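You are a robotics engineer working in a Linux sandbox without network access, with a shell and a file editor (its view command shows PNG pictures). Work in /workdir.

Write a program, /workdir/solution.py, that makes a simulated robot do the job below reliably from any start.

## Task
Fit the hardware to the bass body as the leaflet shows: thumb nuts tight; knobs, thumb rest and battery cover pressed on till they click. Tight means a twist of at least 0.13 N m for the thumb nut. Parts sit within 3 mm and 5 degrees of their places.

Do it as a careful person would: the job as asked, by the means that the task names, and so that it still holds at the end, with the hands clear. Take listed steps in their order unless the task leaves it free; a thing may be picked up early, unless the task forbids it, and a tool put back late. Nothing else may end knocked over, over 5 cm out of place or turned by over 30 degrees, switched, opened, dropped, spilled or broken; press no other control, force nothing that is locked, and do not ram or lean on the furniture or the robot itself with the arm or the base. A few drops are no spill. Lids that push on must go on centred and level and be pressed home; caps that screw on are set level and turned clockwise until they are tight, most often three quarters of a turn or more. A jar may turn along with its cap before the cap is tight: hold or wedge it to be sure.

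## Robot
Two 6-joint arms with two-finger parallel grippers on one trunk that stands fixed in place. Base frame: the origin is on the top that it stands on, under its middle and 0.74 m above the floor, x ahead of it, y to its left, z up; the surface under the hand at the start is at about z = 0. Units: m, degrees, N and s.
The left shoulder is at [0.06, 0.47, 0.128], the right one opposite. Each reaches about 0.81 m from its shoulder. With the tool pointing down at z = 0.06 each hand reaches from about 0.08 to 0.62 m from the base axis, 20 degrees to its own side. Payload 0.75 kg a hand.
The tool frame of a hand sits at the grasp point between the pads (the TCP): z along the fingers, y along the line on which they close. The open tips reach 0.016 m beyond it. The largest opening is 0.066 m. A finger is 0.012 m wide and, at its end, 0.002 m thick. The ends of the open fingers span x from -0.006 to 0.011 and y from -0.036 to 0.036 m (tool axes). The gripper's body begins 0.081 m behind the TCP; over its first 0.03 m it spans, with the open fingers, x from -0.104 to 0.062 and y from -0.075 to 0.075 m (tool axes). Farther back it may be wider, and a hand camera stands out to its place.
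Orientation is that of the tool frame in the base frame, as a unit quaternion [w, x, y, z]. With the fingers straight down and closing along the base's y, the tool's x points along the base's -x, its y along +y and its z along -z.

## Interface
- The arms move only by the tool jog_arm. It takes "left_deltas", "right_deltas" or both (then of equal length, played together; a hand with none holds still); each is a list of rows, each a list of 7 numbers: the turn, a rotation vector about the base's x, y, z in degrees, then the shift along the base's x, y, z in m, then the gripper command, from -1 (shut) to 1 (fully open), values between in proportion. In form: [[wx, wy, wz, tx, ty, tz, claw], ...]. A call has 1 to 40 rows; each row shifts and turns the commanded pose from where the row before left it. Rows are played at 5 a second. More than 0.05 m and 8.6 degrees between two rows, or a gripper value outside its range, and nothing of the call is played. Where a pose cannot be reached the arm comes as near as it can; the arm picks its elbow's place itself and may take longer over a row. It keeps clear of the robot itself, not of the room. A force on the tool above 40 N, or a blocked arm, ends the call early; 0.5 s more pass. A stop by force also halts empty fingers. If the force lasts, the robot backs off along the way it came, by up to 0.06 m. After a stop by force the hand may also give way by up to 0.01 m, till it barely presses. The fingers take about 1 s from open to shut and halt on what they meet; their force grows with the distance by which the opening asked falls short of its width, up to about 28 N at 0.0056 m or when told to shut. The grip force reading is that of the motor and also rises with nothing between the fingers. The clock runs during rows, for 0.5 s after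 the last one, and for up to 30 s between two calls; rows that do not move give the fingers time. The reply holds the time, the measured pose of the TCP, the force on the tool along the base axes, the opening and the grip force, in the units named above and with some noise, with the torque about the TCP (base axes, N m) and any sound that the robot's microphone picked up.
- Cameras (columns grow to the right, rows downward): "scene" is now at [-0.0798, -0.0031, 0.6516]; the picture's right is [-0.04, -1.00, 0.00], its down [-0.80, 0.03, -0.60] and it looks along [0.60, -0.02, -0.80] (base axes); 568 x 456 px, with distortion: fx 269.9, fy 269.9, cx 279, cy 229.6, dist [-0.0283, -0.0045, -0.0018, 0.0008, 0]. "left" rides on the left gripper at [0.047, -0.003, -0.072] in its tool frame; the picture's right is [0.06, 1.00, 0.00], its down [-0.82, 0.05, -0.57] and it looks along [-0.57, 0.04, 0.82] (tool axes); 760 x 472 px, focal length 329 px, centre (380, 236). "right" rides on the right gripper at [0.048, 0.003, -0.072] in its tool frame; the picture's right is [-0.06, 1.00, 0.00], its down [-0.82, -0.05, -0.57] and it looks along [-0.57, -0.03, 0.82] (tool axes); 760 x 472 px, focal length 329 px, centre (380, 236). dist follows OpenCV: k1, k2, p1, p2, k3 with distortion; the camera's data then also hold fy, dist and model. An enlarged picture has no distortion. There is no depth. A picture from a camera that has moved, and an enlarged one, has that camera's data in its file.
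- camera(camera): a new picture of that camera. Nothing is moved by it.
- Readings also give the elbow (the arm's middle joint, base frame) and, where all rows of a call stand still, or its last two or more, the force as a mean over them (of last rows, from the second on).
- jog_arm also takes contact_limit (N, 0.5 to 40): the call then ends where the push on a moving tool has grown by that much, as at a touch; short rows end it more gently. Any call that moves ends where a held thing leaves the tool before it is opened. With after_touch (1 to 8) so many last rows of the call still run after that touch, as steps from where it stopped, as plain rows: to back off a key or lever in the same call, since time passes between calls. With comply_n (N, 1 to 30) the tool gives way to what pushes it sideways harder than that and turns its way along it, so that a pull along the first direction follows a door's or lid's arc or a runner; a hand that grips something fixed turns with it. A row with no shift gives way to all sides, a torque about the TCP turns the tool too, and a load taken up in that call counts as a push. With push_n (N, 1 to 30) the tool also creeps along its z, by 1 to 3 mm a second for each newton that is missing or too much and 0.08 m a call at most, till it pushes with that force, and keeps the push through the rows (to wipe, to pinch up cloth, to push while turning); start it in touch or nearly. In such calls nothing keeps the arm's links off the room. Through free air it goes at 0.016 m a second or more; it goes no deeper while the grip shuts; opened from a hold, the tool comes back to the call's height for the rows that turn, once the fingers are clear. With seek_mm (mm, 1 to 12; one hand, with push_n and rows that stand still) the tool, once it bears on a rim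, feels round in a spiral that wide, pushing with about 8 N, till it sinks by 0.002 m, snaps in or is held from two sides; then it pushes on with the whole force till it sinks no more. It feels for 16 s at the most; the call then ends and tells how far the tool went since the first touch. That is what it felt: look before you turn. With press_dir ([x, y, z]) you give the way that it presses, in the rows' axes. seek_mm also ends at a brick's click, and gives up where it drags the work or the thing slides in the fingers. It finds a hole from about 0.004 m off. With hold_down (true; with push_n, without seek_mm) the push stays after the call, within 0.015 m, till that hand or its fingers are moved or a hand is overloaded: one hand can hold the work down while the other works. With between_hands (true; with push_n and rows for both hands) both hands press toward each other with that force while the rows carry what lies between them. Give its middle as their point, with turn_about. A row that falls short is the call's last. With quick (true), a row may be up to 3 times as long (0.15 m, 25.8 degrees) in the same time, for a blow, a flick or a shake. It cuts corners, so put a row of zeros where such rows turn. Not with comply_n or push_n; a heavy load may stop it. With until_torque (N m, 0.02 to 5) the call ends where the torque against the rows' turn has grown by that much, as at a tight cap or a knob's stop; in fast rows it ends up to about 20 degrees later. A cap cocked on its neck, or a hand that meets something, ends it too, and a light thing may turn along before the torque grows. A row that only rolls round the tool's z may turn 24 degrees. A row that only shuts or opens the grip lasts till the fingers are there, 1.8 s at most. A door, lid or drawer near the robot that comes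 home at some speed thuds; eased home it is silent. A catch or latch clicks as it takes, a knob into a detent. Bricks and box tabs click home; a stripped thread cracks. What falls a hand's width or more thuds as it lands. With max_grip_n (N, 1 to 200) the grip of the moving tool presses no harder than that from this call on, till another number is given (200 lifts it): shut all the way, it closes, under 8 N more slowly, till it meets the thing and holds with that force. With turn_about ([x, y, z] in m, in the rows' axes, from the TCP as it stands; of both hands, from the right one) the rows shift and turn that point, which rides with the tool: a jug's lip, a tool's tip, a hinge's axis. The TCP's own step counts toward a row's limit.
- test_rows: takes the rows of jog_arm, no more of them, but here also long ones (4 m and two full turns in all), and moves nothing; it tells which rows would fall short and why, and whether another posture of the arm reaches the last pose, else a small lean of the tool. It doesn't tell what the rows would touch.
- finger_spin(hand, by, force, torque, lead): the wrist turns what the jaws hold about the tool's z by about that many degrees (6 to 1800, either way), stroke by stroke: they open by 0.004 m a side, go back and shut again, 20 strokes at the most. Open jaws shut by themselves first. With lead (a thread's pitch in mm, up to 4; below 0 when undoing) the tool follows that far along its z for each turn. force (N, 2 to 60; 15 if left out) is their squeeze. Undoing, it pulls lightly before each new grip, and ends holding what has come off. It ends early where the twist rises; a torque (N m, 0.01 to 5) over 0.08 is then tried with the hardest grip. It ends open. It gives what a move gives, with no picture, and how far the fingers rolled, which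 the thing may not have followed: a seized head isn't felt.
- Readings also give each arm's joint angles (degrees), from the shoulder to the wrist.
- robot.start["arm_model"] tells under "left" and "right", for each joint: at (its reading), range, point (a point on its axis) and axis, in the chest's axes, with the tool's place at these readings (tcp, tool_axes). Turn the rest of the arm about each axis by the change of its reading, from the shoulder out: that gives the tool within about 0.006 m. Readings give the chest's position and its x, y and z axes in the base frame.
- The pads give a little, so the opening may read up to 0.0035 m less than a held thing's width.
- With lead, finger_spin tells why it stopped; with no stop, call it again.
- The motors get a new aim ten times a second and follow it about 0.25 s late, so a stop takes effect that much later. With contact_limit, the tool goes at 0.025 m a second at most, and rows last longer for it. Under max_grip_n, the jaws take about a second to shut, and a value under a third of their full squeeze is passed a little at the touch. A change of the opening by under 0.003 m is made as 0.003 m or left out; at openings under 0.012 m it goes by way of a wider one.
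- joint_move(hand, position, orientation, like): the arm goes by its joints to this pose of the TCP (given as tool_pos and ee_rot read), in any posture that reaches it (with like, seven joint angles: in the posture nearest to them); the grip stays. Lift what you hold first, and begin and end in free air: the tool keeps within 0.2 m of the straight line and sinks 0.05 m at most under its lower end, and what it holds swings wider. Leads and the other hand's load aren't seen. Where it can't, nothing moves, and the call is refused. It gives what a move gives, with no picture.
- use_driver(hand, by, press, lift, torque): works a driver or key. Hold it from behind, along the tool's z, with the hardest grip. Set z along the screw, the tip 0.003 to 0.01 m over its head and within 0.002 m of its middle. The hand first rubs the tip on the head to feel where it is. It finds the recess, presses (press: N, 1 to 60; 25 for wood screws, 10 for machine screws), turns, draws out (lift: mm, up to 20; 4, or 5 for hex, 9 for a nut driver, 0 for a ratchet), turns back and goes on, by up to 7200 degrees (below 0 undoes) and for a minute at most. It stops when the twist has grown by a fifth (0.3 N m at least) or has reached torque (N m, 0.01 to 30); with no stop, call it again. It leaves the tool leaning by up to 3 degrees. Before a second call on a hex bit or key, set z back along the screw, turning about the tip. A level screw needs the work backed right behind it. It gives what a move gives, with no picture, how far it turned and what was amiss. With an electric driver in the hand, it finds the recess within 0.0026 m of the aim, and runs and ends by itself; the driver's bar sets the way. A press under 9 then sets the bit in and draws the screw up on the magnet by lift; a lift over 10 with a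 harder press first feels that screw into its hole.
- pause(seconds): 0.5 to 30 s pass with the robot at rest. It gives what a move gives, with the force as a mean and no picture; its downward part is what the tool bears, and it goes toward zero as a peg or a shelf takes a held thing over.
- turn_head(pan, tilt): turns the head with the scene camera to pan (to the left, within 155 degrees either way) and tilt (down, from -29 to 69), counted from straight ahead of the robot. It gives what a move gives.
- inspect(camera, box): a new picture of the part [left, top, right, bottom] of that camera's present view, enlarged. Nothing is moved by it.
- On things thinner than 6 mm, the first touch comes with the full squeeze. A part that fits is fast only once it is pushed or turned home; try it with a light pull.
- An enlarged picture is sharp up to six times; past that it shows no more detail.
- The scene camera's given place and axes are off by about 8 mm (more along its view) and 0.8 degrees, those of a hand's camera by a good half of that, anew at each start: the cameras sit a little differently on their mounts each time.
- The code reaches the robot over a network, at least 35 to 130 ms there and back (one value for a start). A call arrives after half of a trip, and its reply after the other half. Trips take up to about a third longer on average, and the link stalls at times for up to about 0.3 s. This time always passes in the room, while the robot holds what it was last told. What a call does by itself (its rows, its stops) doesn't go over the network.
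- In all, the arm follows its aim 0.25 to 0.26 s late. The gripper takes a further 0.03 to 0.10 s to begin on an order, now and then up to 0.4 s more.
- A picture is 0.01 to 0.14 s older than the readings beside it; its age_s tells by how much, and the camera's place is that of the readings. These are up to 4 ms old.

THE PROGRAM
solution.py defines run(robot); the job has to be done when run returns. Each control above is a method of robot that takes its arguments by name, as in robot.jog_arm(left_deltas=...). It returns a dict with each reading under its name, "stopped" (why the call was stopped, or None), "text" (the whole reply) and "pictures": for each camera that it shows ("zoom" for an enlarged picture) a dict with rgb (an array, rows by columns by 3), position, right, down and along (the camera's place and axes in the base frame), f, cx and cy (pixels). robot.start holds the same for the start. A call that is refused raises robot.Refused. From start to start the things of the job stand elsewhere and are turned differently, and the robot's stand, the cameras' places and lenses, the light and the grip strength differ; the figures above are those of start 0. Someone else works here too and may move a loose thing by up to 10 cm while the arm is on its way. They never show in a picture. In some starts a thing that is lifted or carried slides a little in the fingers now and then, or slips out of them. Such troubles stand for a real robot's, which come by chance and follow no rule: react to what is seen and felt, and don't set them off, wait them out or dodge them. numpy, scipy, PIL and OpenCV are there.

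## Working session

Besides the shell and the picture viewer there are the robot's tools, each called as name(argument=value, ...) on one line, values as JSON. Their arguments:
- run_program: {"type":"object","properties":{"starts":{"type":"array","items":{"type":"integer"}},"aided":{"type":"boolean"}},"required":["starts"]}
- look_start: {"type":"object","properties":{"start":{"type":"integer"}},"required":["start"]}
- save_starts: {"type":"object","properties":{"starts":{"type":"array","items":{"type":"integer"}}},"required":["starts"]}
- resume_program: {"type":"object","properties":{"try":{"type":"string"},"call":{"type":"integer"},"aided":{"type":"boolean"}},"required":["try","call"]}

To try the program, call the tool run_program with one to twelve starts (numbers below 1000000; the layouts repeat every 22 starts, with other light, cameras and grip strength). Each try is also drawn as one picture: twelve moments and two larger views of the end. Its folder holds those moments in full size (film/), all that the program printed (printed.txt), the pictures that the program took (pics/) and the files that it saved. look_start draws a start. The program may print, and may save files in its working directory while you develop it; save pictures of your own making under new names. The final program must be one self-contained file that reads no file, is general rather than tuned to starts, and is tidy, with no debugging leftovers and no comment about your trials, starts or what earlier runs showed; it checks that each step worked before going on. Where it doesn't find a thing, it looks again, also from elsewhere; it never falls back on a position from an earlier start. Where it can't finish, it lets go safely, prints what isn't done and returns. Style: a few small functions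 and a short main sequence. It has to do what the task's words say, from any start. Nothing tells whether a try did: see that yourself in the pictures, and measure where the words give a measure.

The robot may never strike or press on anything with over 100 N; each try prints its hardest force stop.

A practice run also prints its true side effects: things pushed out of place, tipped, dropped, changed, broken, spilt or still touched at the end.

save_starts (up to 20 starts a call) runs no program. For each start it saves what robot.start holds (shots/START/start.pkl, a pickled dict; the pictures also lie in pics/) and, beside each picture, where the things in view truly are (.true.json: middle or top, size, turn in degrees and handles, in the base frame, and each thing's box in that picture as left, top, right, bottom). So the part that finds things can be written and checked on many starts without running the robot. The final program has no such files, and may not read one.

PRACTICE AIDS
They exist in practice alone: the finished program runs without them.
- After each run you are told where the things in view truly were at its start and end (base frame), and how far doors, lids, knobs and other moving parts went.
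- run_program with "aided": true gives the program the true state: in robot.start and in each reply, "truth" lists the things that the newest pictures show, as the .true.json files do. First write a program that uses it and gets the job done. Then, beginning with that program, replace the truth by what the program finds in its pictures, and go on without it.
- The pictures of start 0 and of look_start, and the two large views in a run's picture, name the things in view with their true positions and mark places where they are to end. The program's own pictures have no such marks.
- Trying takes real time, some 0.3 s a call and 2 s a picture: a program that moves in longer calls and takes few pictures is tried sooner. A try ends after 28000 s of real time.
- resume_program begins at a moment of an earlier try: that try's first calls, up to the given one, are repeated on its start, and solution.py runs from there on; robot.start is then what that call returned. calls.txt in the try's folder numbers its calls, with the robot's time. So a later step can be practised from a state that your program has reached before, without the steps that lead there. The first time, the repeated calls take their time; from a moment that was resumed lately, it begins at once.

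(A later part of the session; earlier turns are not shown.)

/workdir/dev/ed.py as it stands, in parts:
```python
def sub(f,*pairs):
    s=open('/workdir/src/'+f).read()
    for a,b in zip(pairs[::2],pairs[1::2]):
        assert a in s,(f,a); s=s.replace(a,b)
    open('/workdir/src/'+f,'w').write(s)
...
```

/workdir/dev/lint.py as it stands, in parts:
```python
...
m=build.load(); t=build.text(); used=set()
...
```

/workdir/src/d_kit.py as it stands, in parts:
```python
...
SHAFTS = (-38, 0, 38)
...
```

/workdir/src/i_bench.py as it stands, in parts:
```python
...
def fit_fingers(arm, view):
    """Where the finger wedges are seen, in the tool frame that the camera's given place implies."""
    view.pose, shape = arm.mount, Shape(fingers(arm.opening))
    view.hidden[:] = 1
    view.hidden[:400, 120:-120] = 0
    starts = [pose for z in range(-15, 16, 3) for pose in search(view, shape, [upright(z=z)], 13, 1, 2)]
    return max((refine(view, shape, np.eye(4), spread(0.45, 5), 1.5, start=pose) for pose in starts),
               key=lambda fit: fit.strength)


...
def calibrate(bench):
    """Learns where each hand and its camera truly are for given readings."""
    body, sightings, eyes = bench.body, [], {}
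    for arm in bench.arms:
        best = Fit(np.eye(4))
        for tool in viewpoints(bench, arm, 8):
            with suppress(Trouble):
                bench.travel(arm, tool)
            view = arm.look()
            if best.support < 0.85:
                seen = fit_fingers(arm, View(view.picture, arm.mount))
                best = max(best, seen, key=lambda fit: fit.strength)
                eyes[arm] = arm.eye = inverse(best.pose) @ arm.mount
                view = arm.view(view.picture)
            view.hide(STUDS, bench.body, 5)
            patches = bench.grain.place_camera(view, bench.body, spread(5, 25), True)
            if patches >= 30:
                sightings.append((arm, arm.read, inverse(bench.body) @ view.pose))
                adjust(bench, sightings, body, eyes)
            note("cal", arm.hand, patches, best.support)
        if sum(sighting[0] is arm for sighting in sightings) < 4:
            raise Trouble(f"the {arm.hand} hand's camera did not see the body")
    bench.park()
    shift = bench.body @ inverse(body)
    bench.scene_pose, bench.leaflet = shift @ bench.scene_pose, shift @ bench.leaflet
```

```bash
cd /workdir && sed -n 40,150p src/d_kit.py && cat src/k_fitting.py
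```

```text
                    [loop(27, 2, 0, 16.8)] + [circle(2.6, 16.8, x, y) for x in (-8, 8) for y in (-3.6, 3.6)]),
    "knob": Shape([post(19.5, 0, 0.05), post(19.5, 0.05, 15.1),
                   np.vstack([circle(19.5, 15.1), circle(13, 16.7), circle(5, 17.9)])], [], [circle(6.8, 0)]),
    "thumb rest": Shape([block(52, 14, 4, 0, 14.5, 1.6)], [circle(5.7, 14.6, x) for x in (-16, 16)],
                        [circle(5.7, 0, x) for x in (-16, 16)]),
    "battery cover": Shape([block(48, 26, 1, 0, 3.2), block(58, 36, 3, 3.2, 11.4, 1)]),
}


@dataclass(eq=False)
class Kind:
    """What is common to parts of one name. Their frame lies in the middle of their foot."""
    name: str
    colour: str
    ways: int  # turns about z in which it looks and fits the same; 0 if it is round
    places: list  # x, y and z of its foot in the body's frame
    travel: float  # how far above its place it first meets the body
    entered: float  # how far above its place it is safely on its way in
    tips: float  # height of the fingertips above its foot
    sink: float = 0.5  # how far it may slide home by itself when the fingers can follow no farther
    pocket: tuple = None  # length and width of its pocket's mouth, and how far below that its foot lies
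    fixing: str = "lay"
    plate: str = None  # the plate that carries it
    handle: tuple = None  # yaw, width and fingertip height of a grasp on something on its top
    pad: tuple = None  # where on its top to press, if not on the middle
    rolls: tuple = None  # of a plate: the angles about its length, in degrees, at which it can rest
    thickness: float = None  # of a plate
    two_faced: bool = False  # whether it looks the same upside down

    def __post_init__(self):
        self.shape = SHAPES[self.name]
        self.points = np.vstack(self.shape.solids + [solid * [-1, -1, 1] for solid in self.shape.solids])
        self.bulk = np.vstack([lattice(*zip(solid.min(0), solid.max(0)), pitch=7) if self.ways else solid
                               for solid in self.shape.solids])
        self.high = np.abs(self.points).max(0)
        self.low = self.high * [-1, -1, 0]
        self.size, self.middle = self.high - self.low, (self.high + self.low) / 2
        self.pad = self.pad or (0, 0, self.high[2])
        self.places = [upright(*place) for place in self.places]
        self.turns = np.array([upright(yaw=2 * np.pi * i / (self.ways or 12)) for i in range(self.ways or 12)])
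        self.long, self.lengthwise = self.size.max() > WIDEST_GRASP, np.eye(3)[self.size.argmax()]
        tumbles = [(0, 0), (90, 0), (180, 0), (0, 90), (-90, 0), (0, -90)][:{0: 3, 1: 6, 2: 4}[self.ways]]
        tumbles = np.outer(self.rolls, self.lengthwise) if self.rolls else np.insert(tumbles, 2, 0, axis=1)
        self.rests = np.array([self.resting(turn(tumble * DEG)) for tumble in tumbles])
        self.standing, self.on_side = self.rests[:2]

    def showing(self, height):
        """Its shape when it stands so high above its place."""
        if self.pocket is None:
            return self.shape
        return replace(self.shape, mouth=np.multiply(self.pocket, (0.5, 0.5, 1)) - height * UP)

    def resting(self, rotation):
        """Its pose when it is turned so and rests on the origin."""
        return pose_of(rotation, -np.r_[rotation[:2] @ self.middle, np.min(self.points @ rotation[2])])


WIDEST_GRASP = 60
NUT_PITCH, NUT_DROP = 1.0, 6.2
KINDS = [
    Kind("battery", "red", 1, [(99, 98, -21)], 21, 17, 11, sink=14, pocket=(49.4, 27.4, 21)),
    Kind("preamp", "blue", 2, [(123, -101, -32)], 32, 15, 11, sink=10, pocket=(107, 28, 32)),
    Kind("pickup", "black", 2, [(0, 0, -14), (85, 0, -14)], 14, 9, 17, pocket=(39, 101, 14)),
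    Kind("control plate", "pale", 2, [(123, -101, -12)], 16, 6, 11, sink=3, pocket=(107, 28, 12), pad=(19, 0, 20),
         handle=(np.pi / 2, 5.9, 23.5), rolls=(0, 90, 61, 144), thickness=20),
    Kind("bridge plate", "pale", 2, [(177, 0, 0)], 13, 6, 3, handle=(0, 42.2, 7), rolls=(0, 90, 180), thickness=12),
    Kind("thumb nut", "brass", 0, [(51, -101, 8), (195, -101, 8), (177, -58, 5), (177, 58, 5)], 8, 7, 5.5,
         fixing="screw"),
    Kind("saddle", "brass", 2, [(177, y, 5) for y in STRINGS], 7, 4, 9, pocket=(30.8, 14.8, 7), plate="bridge plate"),
    Kind("knob", "black", 0, [(123 + x, -101, 10.5) for x in SHAFTS], 9.5, 7, 5, fixing="click", plate="control plate"),
    Kind("thumb rest", "black", 2, [(15, 70, 0)], 8, 5, 5, fixing="click", two_faced=True),
    Kind("battery cover", "black", 2, [(99, 98, -3.2)], 3.2, 2.6, 5.5, pocket=(49.4, 27.4, 3.2), fixing="click"),
]


@dataclass(eq=False)
class Part:
    kind: Kind
    pose: np.ndarray
    place: np.ndarray = None  # where in the body's frame it has been fitted
    fallen: bool = False  # whether it may lie another way up than it did
    foot: float = NUT_DROP  # of a nut: how far it has still to be screwed down, counted by its turns


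LEAFLET = np.array([(x, y, z) for x, z in ((0, 0), (151, 262)) for y in (-212, 212)], float)
SHOULDERS = {"left": np.array([60.0, 470.0]), "right": np.array([60.0, -470.0])}
ROBOT_FEET = [post(100, 0, 60)] + [post(diameter, 0, top, 0, *shoulder) for shoulder in SHOULDERS.values()
                                   for diameter, top in ((215, 15), (150, 80), (100, 160))]


# ---------------------------------------------------------------- fitting parts

NUDGES = [(0, 0), (0, 0), (0.6, 0), (-0.6, 0), (0, 0.6), (0, -0.6), (1.1, 0), (-1.1, 0)]
NUT_STROKE, NUT_OPENING = 160 * DEG, 29.0
SNUG_TORQUE, TIGHT_TORQUE = 0.1, 0.19
OVERRUN = -2.0  # a nut that has been turned so far past its seat is looked at again


def plate_under(bench, kind):
    return next((part for part in bench.parts if part.kind.name == kind.plate and part.place is not None), None)


def seat_of(bench, kind, place):
    """The part's place in the body's frame, allowing for the way in which its plate lies."""
    plate = plate_under(bench, kind)
    return place if plate is None else plate.place @ inverse(plate.kind.places[0]) @ place


def sight_seat(bench, arm, kind, place):
    """The pose of a place as this arm has it just here, and the picture that shows it."""
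    body, picture = bench.locate_body(arm)
    plate = plate_under(bench, kind)
    if plate is not None:
        view = arm.view(picture)
        bench.hide_parts(view, body, but=plate)
        fit = refine(view, plate.kind.showing(0), body @ plate.place, spread((0.05, 0.05, 0.2), (0.5, 0.5, 0.1)), 1)
        snap("plate", view, [(plate.kind.shape, fit.pose)])
        note("  plate", fit.support, fit.length, gap(inverse(body) @ fit.pose, plate.place), gap(plate.place, plate.kind.places[0]))
        if fit.support > 0.5:
            plate.place = moved(plate.place, gap(inverse(body) @ fit.pose, plate.place) * [0, 0, 1, 1, 1, 0])
    return body @ seat_of(bench, kind, place), picture


def standing_proud(kind, pose):
    """The height of the highest corner of a part's foot, its pose being given in the frame of its place."""
    return carry(pose, kind.points[kind.points[:, 2] < kind.shape.solids[0][:, 2].min() + 0.1] * [1, 1, 0])[:, 2].max()


def insert(bench, arm, place):
    """Lowers the held part into its place, trying a little to each side where it lands on the rim."""
    kind = arm.held.kind
    bench.travel(arm, raised(bench.body @ place, kind.travel + 22) @ inverse(arm.grip))
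    seat, picture = sight_seat(bench, arm, kind, place)
    sight_held(arm, picture)
    entered = raised(bench.body @ place, kind.entered - 1) @ inverse(arm.grip)
    if bench.relief(arm.held).above(carry(entered, finger_points(arm.opening))) < 0:
        raise Trouble(f"the {kind.name} lies too deep in the fingers")
    for nudge in NUDGES:
        arm.settle(raised(seat, kind.travel + 3) @ inverse(arm.grip), 1.2)
        seat, _ = sight_seat(bench, arm, kind, place)
        aim = moved(raised(seat, kind.travel + 2.5), np.r_[0, 0, 0, arm.tool[:2, :2] @ nudge, 0])
        miss = gap(aim @ inverse(arm.grip), arm.tool)
        if norm(miss[3:5]) > 0.4 or abs(miss[5]) > 2.5:
            arm.settle(aim @ inverse(arm.grip), 0.4, 8)
        note("  aimed", nudge, gap(aim @ inverse(arm.grip), arm.tool))
        arm.push(3, 5)
        height = gap(arm.tool @ arm.grip, seat)[5]
        note("  pushed", gap(arm.tool @ arm.grip, seat), arm.reply[arm.hand + "_contact_force"])
        if height < kind.travel - 2.5 and kind.fixing == "lay":
            arm.push(6, 2 + int(height / 2))
        seat, picture = sight_seat(bench, arm, kind, place)
        sight_held(arm, picture, gap(arm.tool @ arm.grip, seat)[5])
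        height = standing_proud(kind, inverse(seat) @ arm.tool @ arm.grip)
        note("  IN" if height < kind.entered else "  OUT", height, gap(arm.tool @ arm.grip, seat))
        if height < kind.entered:
            return seat
        arm.glide(raised(arm.tool, kind.travel + 6 - gap(arm.tool @ arm.grip, seat)[5]), 4)
        sight_held(arm)
    raise Trouble(f"the {kind.name} does not go in")


def fit_at_place(bench, part, place):
    """Looks at a place for a part; returns the best fit, and the poses of the place and the body as they are seen."""
    kind, arm = part.kind, bench.working
    body, picture = bench.sight_body(arm) if arm else (None, None)
    if body is None or norm(gap(body @ place, arm.tool)[3:]) > 110:
        arm = look_over(bench, carry(bench.body @ place, kind.middle), 150)
        body, picture = bench.locate_body(arm)
    seat = body @ seat_of(bench, kind, place)
    view = close_view(arm, kind, seat, picture)
    bench.hide_parts(view, body, but=part)
    fit = max((refine(view, kind.showing(height), raised(seat, height), spread((2, 2, 1), (0.6, 0.6, 2)), 1.5)
               for height in np.arange(0, kind.travel + 2, 2)), key=lambda fit: fit.quality)
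    snap("fitted", view, [(kind.showing(0), fit.pose)])
    note("  fitted", kind.name, fit.support, fit.seen, gap(fit.pose, seat))
    return fit, seat, body


def sight_fitted(bench, part, place):
    """Checks that a part lies at its place; returns how far it stands proud."""
    fit, seat, body = fit_at_place(bench, part, place)
    if fit.support < 0.5 or norm(gap(fit.pose, seat)[3:5]) > 2.5:
        bench.lose(part, seat[:3, 3])
        raise Trouble(f"the {part.kind.name} is not at its place")
    shift = gap(inverse(body) @ fit.pose, inverse(body) @ seat)
    part.place = moved(seat_of(bench, part.kind, place), shift * [0, 0, 1, 1, 1, 0])
    return shift[5]


def handiest(bench, tools, costs, load, without=None):
    """The arm, and the one of the tool poses, that is easiest to work with and clear of everything."""
    relief, rated = bench.relief(without), []
    for arm in bench.arms:
        own, joints = strain(arm, tools, 12)
        own += costs + relief.cramp(arm, tools)
        own += 0.7 * (arm is not bench.working) + np.abs(joints[:, 5] - arm.joints[5]) / 10
        own[relief.clearance(arm, joints, load) < 0.7] = np.inf
        rated.append((own.min(), arm, tools[own.argmin()]))
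    cost, arm, tool = min(rated, key=lambda entry: entry[0])
    if not np.isfinite(cost):
        raise Trouble("no hand gets there")
    return arm, tool


def press(bench, part, place, force):
    """Presses a part down with shut fingertips; returns whether it clicked and how far it then stood proud."""
    kind = part.kind
    tools = np.array([tool_at(carry(bench.body @ part.place, kind.pad) + 3 * UP, yaw * DEG, lean * DEG)
                      for yaw in range(0, 360, 15) for lean in (0, 6, -6, 12, -12, 20, -20, 30, -30, 40, -40)])
    costs = lean_of(tools) / DEG / 10 + bench.relief().lack_of_grain(tools)
    arm, tool = handiest(bench, tools, costs, finger_points(6), part)
    in_place = inverse(bench.body @ seat_of(bench, kind, place)) @ raised(tool, -3)
    bench.travel(arm, raised(tool, max(kind.travel, 15) + 10))
    seat, _ = sight_seat(bench, arm, kind, place)
    arm.claw, clicks = 0, arm.clicks
    arm.settle(raised(seat @ in_place, kind.travel + 3), 1.0)
    arm.push(4, 4 + int(kind.travel / 2))
    note("  touch", gap(arm.tool, seat @ in_place))
    arm.push(force, 8)
    note("  pressed", arm.clicks - clicks, gap(arm.tool, seat @ in_place), arm.reply[arm.hand + "_contact_force"])
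    seat, _ = sight_seat(bench, arm, kind, place)
    height = gap(arm.tool, seat @ in_place)[5]
    note("  tips", gap(arm.tool, seat @ in_place))
    arm.glide(within_reach(arm, raised(arm.tool, 12 + max(-carry(place, kind.pad)[2], 0))), 5)
    arm.claw = FULL_OPENING
    arm.glide(within_reach(arm, raised(arm.tool, 15)))
    return arm.clicks > clicks, height


def free_roll(bench, arm, part):
    """The range through which the last joint can turn from where it is, with the hand clear of everything."""
    rolls = np.linspace(-NUT_STROKE, NUT_STROKE, 33)
    joints = np.c_[np.tile(arm.joints[:5], (len(rolls), 1)), rolls + arm.offsets[5]]
    blocked = rolls[bench.relief(part).clear_by(carry(forward(arm.shoulder, joints)[0], HAND_POINTS)) < 6]
    return (max(blocked[blocked < arm.read[5]] + 10 * DEG, default=-NUT_STROKE),
            min(blocked[blocked > arm.read[5]] - 10 * DEG, default=NUT_STROKE))


def nut_grip(seat, foot, axis):
    """Where a tool that points along an axis belongs, to turn a nut whose foot is so high above its seat."""
    tips = max(foot + 5.5, 9 + 10 * norm(axis[:2]))
    return carry(seat, (0, 0, tips + 4)) - (TIPS[2] - 4) * axis


def grips_nut(arm):
    return 17 < arm.opening < 22.5


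def regrip(bench, arm, part, place, roll, axis):
    """Turns the open fingers back round the nut and shuts them again; returns False if the hand has strayed."""
    body, _ = bench.sight_body(arm)
    seat = (bench.body if body is None else body) @ place
    goal = nut_grip(seat, part.foot, axis)

    def would_scrape():
        swept = bench.body @ place @ inverse(seat) @ arm.tool @ part.kind.turns
        return bench.relief(part).above(carry(swept, finger_points(NUT_OPENING))).min() < 0.5

    note("  after", goal - arm.tool[:3, 3])
    if would_scrape():
        arm.set_opening(NUT_OPENING)
        arm.glide(pose_of(arm.tool[:3, :3], goal + UP), 4)
        arm.relax()
        note("  lifted", goal - arm.tool[:3, 3])
        if would_scrape() or norm(goal[:2] - arm.tool[:2, 3]) > 3.5:
            return False
    arm.claw = NUT_OPENING
    arm.roll(roll, wait=3)
    for _ in range(2):
        miss = goal - arm.tool[:3, 3]
        note("  regrip", np.r_[0, 0, 0, miss])
        near = norm(miss[:2]) < 3.5 and -3.5 < miss[2] < 6
        arm.claw = 0 if near else NUT_OPENING
        arm.play([np.r_[0.5 * np.cross(arm.tool[:3, 2], axis), 0.6 * miss]] + [np.zeros(6)] * 4)
        if near:
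            return grips_nut(arm)
    return False


def stroke(arm, part, last, **options):
    """Turns the gripped nut on till the last joint is at an angle; returns whether it has come to bear."""
    roll = arm.read[5]
    free = part.foot > 0.6 + (last - roll) / (2 * np.pi) * NUT_PITCH
    snug = arm.roll(last, (23.5 if free else 8.1) * DEG, until_torque=SNUG_TORQUE, max_grip_n=18 if free else 200,
                    **options)
    part.foot -= (arm.read[5] - roll) / (2 * np.pi) * NUT_PITCH
    note("  stroke", part.foot, arm.opening, arm.reply[arm.hand + "_ft_torque"], arm.read[5] / DEG, snug, arm.tool)
    return snug


def run_down(bench, arm, part, place):
    """Turns the gripped nut down its stud stroke by stroke; returns whether it has come to bear."""
    (first, last), axis = free_roll(bench, arm, part), arm.tool[:3, 2]
    note("  roll", first / DEG, last / DEG, lean_of(arm.tool) / DEG)
    arm.relax()
    for _ in range(12):
        if stroke(arm, part, last):
            return True
        if part.foot < OVERRUN or not regrip(bench, arm, part, place, first, axis):
            break
    return False


def grip_nut(bench, part, place):
    """Comes down on a nut that stands on its stud and grips it, with room left to turn it."""
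    sides = [carry(upright(yaw=yaw * DEG), (1, 0, 0)) for yaw in range(0, 360, 30)]
    leans = [np.zeros(3)] + [lean * DEG * side for lean in (2.5, 5, 8, 11) for side in sides]
    tools = np.array([pose_of(turn(lean)) @ upright(yaw=yaw * DEG) @ FINGERS_DOWN
                      for lean in leans for yaw in range(0, 360, 10)])
    tools[:, :3, 3] = [nut_grip(bench.body @ place, part.foot, axis) for axis in tools[:, :3, 2]]
    ahead = tools[:, None] @ np.array([upright(yaw=roll) for roll in (0.4, 0.8, 1.2)])
    relief = bench.relief(part)
    costs = 3.0 * (relief.clear_by(carry(ahead, HAND_POINTS)).min(1) < 6) + relief.lack_of_grain(tools)
    arm, tool = handiest(bench, tools, costs + lean_of(tools) / (3 * DEG), finger_points(NUT_OPENING), part)
    tool = tool @ upright(yaw=min(90 * DEG - arm.solve(tool)[5], 0))
    bench.travel(arm, raised(tool, 25))
    tool[:3, 3] = nut_grip(sight_seat(bench, arm, part.kind, place)[0], part.foot, tool[:3, 2])
    arm.claw = NUT_OPENING + 3
    arm.settle(raised(tool, 9), 0.8)
    close_on(arm, tool)
    note("  grip", arm.opening, gap(tool, arm.tool))
    if not grips_nut(arm):
        raise Trouble("the fingers missed the thumb nut")
    return arm


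def wind_up(arm):
    """Turns the gripped nut by small steps; returns whether it has borne the full twist at rest."""
    arm.relax()
    twists = [0]
    while len(twists) < 26 and max(twists) < TIGHT_TORQUE + 0.03 and grips_nut(arm):
        arm.play([np.r_[arm.aimed[:, 2] * (2.5 if twists[-1] < 0.13 else 1.5) * DEG, 0, 0, 0]] + [np.zeros(6)] * 3)
        twists.append(-arm.tool[:3, 2] @ arm.reply[arm.hand + "_ft_torque"])
    note("  tighten", max(twists) > TIGHT_TORQUE, len(twists), np.round(twists, 2).tolist(), arm.opening)
    return max(twists) > TIGHT_TORQUE


def screw_tight(bench, part, place):
    """Screws a nut that stands on its stud down till it takes the full twist."""
    snug, tight = part.foot < 0.5, False
    for _ in range(16):
        foot = sight_fitted(bench, part, place)
        if tight and foot < 3:
            return
        if part.foot < OVERRUN and not snug and not -2 < foot < 4:
            part.pose, part.place, part.fallen = raised(part.pose, NUT_DROP), None, True
            raise Trouble("the thumb nut does not follow its thread")
        part.foot = np.clip(part.foot, foot - 2.5, foot + 2.5)
        arm = grip_nut(bench, part, place)
        tight = snug and wind_up(arm)
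        snug = tight or run_down(bench, arm, part, place)
        let_go(arm, NUT_OPENING + 3)
    raise Trouble("the thumb nut does not get tight")


def press_home(bench, part, place):
    """Presses a part that lies at its place till it clicks, or is seen or felt to be home."""
    kind = part.kind
    height = sight_fitted(bench, part, place)
    if kind.fixing == "lay" and kind.sink < 5 and height < 1.5:
        return
    for force in (20, 30, 30) if kind.fixing == "click" else (6, 12):
        clicked, height = press(bench, part, place, force)
        sight_fitted(bench, part, place)
        if clicked or (kind.fixing == "lay" and height < 2):
            return
    if height > 1.2:
        if kind.two_faced:
            part.pose, part.place = overturned(kind, part.pose), None
        raise Trouble(f"the {kind.name} does not go home")


def put_in(bench, part, leg, place):
    """Brings the held part to its place and lets go of it there."""
    arm, kind = leg.arm, part.kind
    insert(bench, arm, min(place @ kind.turns, key=lambda turned: norm(gap(bench.body @ turned, leg.goal)[:3])))
    part.place, part.pose, arm.held = place, bench.body @ place, None
    if kind.fixing == "screw":
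        part.foot = NUT_DROP
        stroke(arm, part, free_roll(bench, arm, part)[1], push_n=3, press_dir=[0, 0, -1])
    let_go(arm, leg.grasp.width + 8)
```

```bash
cd /workdir && cat src/m_main.py && cat dev/build.py && cat solution.py
```

```text
# ---------------------------------------------------------------- the job

ATTEMPTS = 24


def lies_at(part, seat):
    """Whether a part stands in or on its place."""
    kind = part.kind
    miss = min((gap(part.pose @ turned, seat) for turned in kind.turns), key=lambda miss: norm(miss[:3]))
    return (norm(miss[3:5]) < 2.5 and miss[5] < kind.entered and norm(miss[:2]) < 6 * DEG
            and (abs(miss[2]) < 4 * DEG or not kind.ways))


def next_part(bench, kind, place):
    """The loose part of a kind that is to go to a place next."""
    loose = [part for part in bench.parts if part.kind is kind and part.place is None]
    if loose and bench.last_seen is None:
        return min(loose, key=lambda part: norm(gap(part.pose, bench.body @ place)[3:]))
    part = locate(bench, kind, place)
    if part is not None and part.place is None and lies_at(part, bench.body @ seat_of(bench, kind, place)):
        part.place = place
    return part


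def holds(arm):
    return arm.held is not None and arm.opening > 2.5


def put_back(bench, arm):
    """Sets what the hand still holds back where it lay, or else down where the hand is, and lets go."""
    arm.call("pause", seconds=1)
    with suppress(Trouble):
        if holds(arm):
            arm.glide(within_reach(arm, raised(arm.tool, 20)), 4)
            set_down(bench, arm, arm.held.pose, arm.opening + 10)
    with suppress(Trouble):
        if holds(arm):
            arm.push(3, 25)
    if arm.held is not None:
        bench.lose(arm.held, carry(arm.tool, TIPS))
    let_go(arm, arm.opening + 10 * (arm.claw == 0))


def clear_away(bench):
    """Empties the working hand and parks it."""
    arm = bench.working
    if arm is not None:
        with suppress(Trouble):
            put_back(bench, arm)
        arm.held = None
        withdraw(bench, arm)


def recover(bench):
    """After a step that failed: notes where it did, clears the hand away and takes stock."""
    if bench.working is not None:
        bench.working.mishaps.append(bench.working.tool)
    clear_away(bench)
    if bench.body_in_doubt:
        with suppress(Trouble):
            look_again(bench)


def withdraw(bench, arm):
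    """Parks the hand and gives it a fresh command there; rises first where no way is clear."""
    for _ in range(3):
        with suppress(Trouble):
            bench.park()
            arm.jump(parking_pose(arm))
            return
        with suppress(Trouble):
            arm.glide(within_reach(arm, raised(arm.tool, 50)))


def advance(bench, part, place):
    """Carries a loose part one leg nearer to its place."""
    kind = part.kind
    leg = Planner(bench.relief(part), bench.arms, part).next_leg(bench.body @ seat_of(bench, kind, place))
    if leg is None:
        bench.lose(part, part.pose[:3, 3])
        raise Trouble(f"no hand can take the {kind.name}")
    note("LEG", kind.name, leg.arm.hand, leg.grasp.width, lean_of(leg.goal @ leg.grasp.tool) / DEG, leg.purpose, leg.start, leg.goal, leg.cost)
    take(bench, part, leg)
    if leg.purpose == "fit":
        put_in(bench, part, leg, place)
    else:
        set_down(bench, leg.arm, leg.goal, leg.grasp.opening, leg.purpose == "topple")
    if leg.purpose in ("turn", "topple", "fetch"):
        bench.lose(part, carry(part.pose, kind.middle))


def fill(bench, kind, place):
    """Fits a part to one place, by as many legs and attempts as it takes; returns whether that is done."""
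    checkpoint(bench, sum(part.place is not None for part in bench.parts))
    part = None
    for arm in bench.arms:
        arm.mishaps = []
    for _ in range(ATTEMPTS):
        try:
            if part not in bench.parts:
                part = next_part(bench, kind, place)
            if part is None:
                return False
            if part.place is None:
                advance(bench, part, place)
            if part.place is not None:
                (screw_tight if kind.fixing == "screw" else press_home)(bench, part, place)
                return True
        except Trouble as trouble:
            print(f"Trying again with the {kind.name}: {trouble}")
            note("TROUBLE", kind.name, trouble)
            recover(bench)
    return False


def run(robot):
    bench = Bench(robot)
    steps = [(kind, place) for kind in KINDS for place in kind.places]
    try:
        view = survey(bench)
        calibrate(bench)
        list_parts(bench, view)
        while steps and fill(bench, *steps[0]):
            steps.pop(0)
    except (Trouble, OutOfTime) as trouble:
        print(f"Stopped: {trouble}")
    bench.deadline = np.inf
    clear_away(bench)
    print("Not fitted: " + ", ".join(kind.name for kind, _ in steps) if steps else "All parts are fitted.")
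import glob,sys,os,re
def text(): return ''.join(open(f).read() for f in sorted(glob.glob('/workdir/src/*.py')))
def final(): return ''.join(l for l in text().splitlines(True) if not re.match(r'\s*(note|snap|checkpoint)\(',l))
def load(ns=None):
    import types
    m=types.ModuleType('sol'); sys.modules['sol']=m; m.note=m.snap=m.checkpoint=lambda *a,**k:None
    for f in sorted(glob.glob('/workdir/src/*.py')): exec(compile(open(f).read(),f,'exec'),m.__dict__)
    return m
if __name__=='__main__':
    t=final(); compile(t,'solution.py','exec'); open(sys.argv[1] if sys.argv[1:] else '/workdir/solution.py','w').write(t); print(len(t.splitlines()),'lines; longest',max(map(len,t.splitlines())))
import sys,os; sys.path.insert(0,'/workdir/dev')
import harness as H
T={49:['thumb rest','thumb rest'],
   50:['pickup','pickup','pickup','pickup']}
def run(robot):
    n=int(os.getcwd().split('start')[-1].split('/')[0]); H.S.TIME_ALLOWED=3100
    H.main(robot,lambda rb:H.trials(rb,n,T[n]) if n in T else H.S.run(rb))
```

```bash
cd /workdir/dev && cp -r ../src /tmp/src_032 && python3 - <<'E'
from ed import *
sub('i_bench.py','view.hidden[:400, 120:-120] = 0','view.hidden[:320, 120:-120] = 0','if best.support < 0.85:','if best.support < 0.93:')
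sub('k_fitting.py','    if height > 1.2:\n        if kind.two_faced','    if height > (1.2 if kind.fixing == "click" else 4):\n        if kind.two_faced')
sub('d_kit.py','for x in SHAFTS], 9.5, 7, 5, fixing','for x in SHAFTS], 9.5, 8, 5, fixing')
E
cd /workdir && diff -r /tmp/src_032 src; python3 dev/lint.py; cp solution.py /tmp/dev_wrapper.py; python3 dev/build.py; python3 -c "
import importlib.util,sys
s=importlib.util.spec_from_file_location('sol','/workdir/solution.py'); m=importlib.util.module_from_spec(s); sys.modules['sol']=m; s.loader.exec_module(m); print('ok', m.TIME_ALLOWED)"; grep -n "note\b\|snap\b\|checkpoint" solution.py; head -40 solution.py
```

```text
diff -r /tmp/src_032/d_kit.py src/d_kit.py
109c109
<     Kind("knob", "black", 0, [(123 + x, -101, 10.5) for x in SHAFTS], 9.5, 7, 5, fixing="click", plate="control plate"),
---
>     Kind("knob", "black", 0, [(123 + x, -101, 10.5) for x in SHAFTS], 9.5, 8, 5, fixing="click", plate="control plate"),
diff -r /tmp/src_032/i_bench.py src/i_bench.py
183c183
<     view.hidden[:400, 120:-120] = 0
---
>     view.hidden[:320, 120:-120] = 0
235c235
<             if best.support < 0.85:
---
>             if best.support < 0.93:
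diff -r /tmp/src_032/k_fitting.py src/k_fitting.py
279c279
<     if height > 1.2:
---
>     if height > (1.2 if kind.fixing == "click" else 4):
unused: ['misses', 'crease', 'shortfall', 'misses', 'would_scrape']
long: []
2381 lines; longest 120
ok 4000
959:        self.clicks += any(sound in str(self.reply.get("heard")) for sound in ("snap", "click"))
"""Fits the hardware to the bass body in the leaflet's order.

Lengths are in mm and angles in radians unless a name says otherwise. Poses are 4 x 4 matrices.
"""
from contextlib import suppress
from dataclasses import dataclass, field, replace
from itertools import product

import cv2
import numpy as np
from scipy import ndimage, optimize
from scipy.spatial.transform import Rotation

DEG = np.pi / 180
UP = np.array([0.0, 0.0, 1.0])


class Trouble(Exception):
    """A step did not work."""


class OutOfTime(Exception):
    """The job has taken far longer than it should."""


# ---------------------------------------------------------------- poses

def pose_of(rotation=None, position=(0, 0, 0)):
    pose = np.eye(4)
    if rotation is not None:
        pose[:3, :3] = rotation
    pose[:3, 3] = position
    return pose


def turn(vector):
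    return cv2.Rodrigues(np.array(vector, float))[0]


def upright(x=0.0, y=0.0, z=0.0, yaw=0.0):
```

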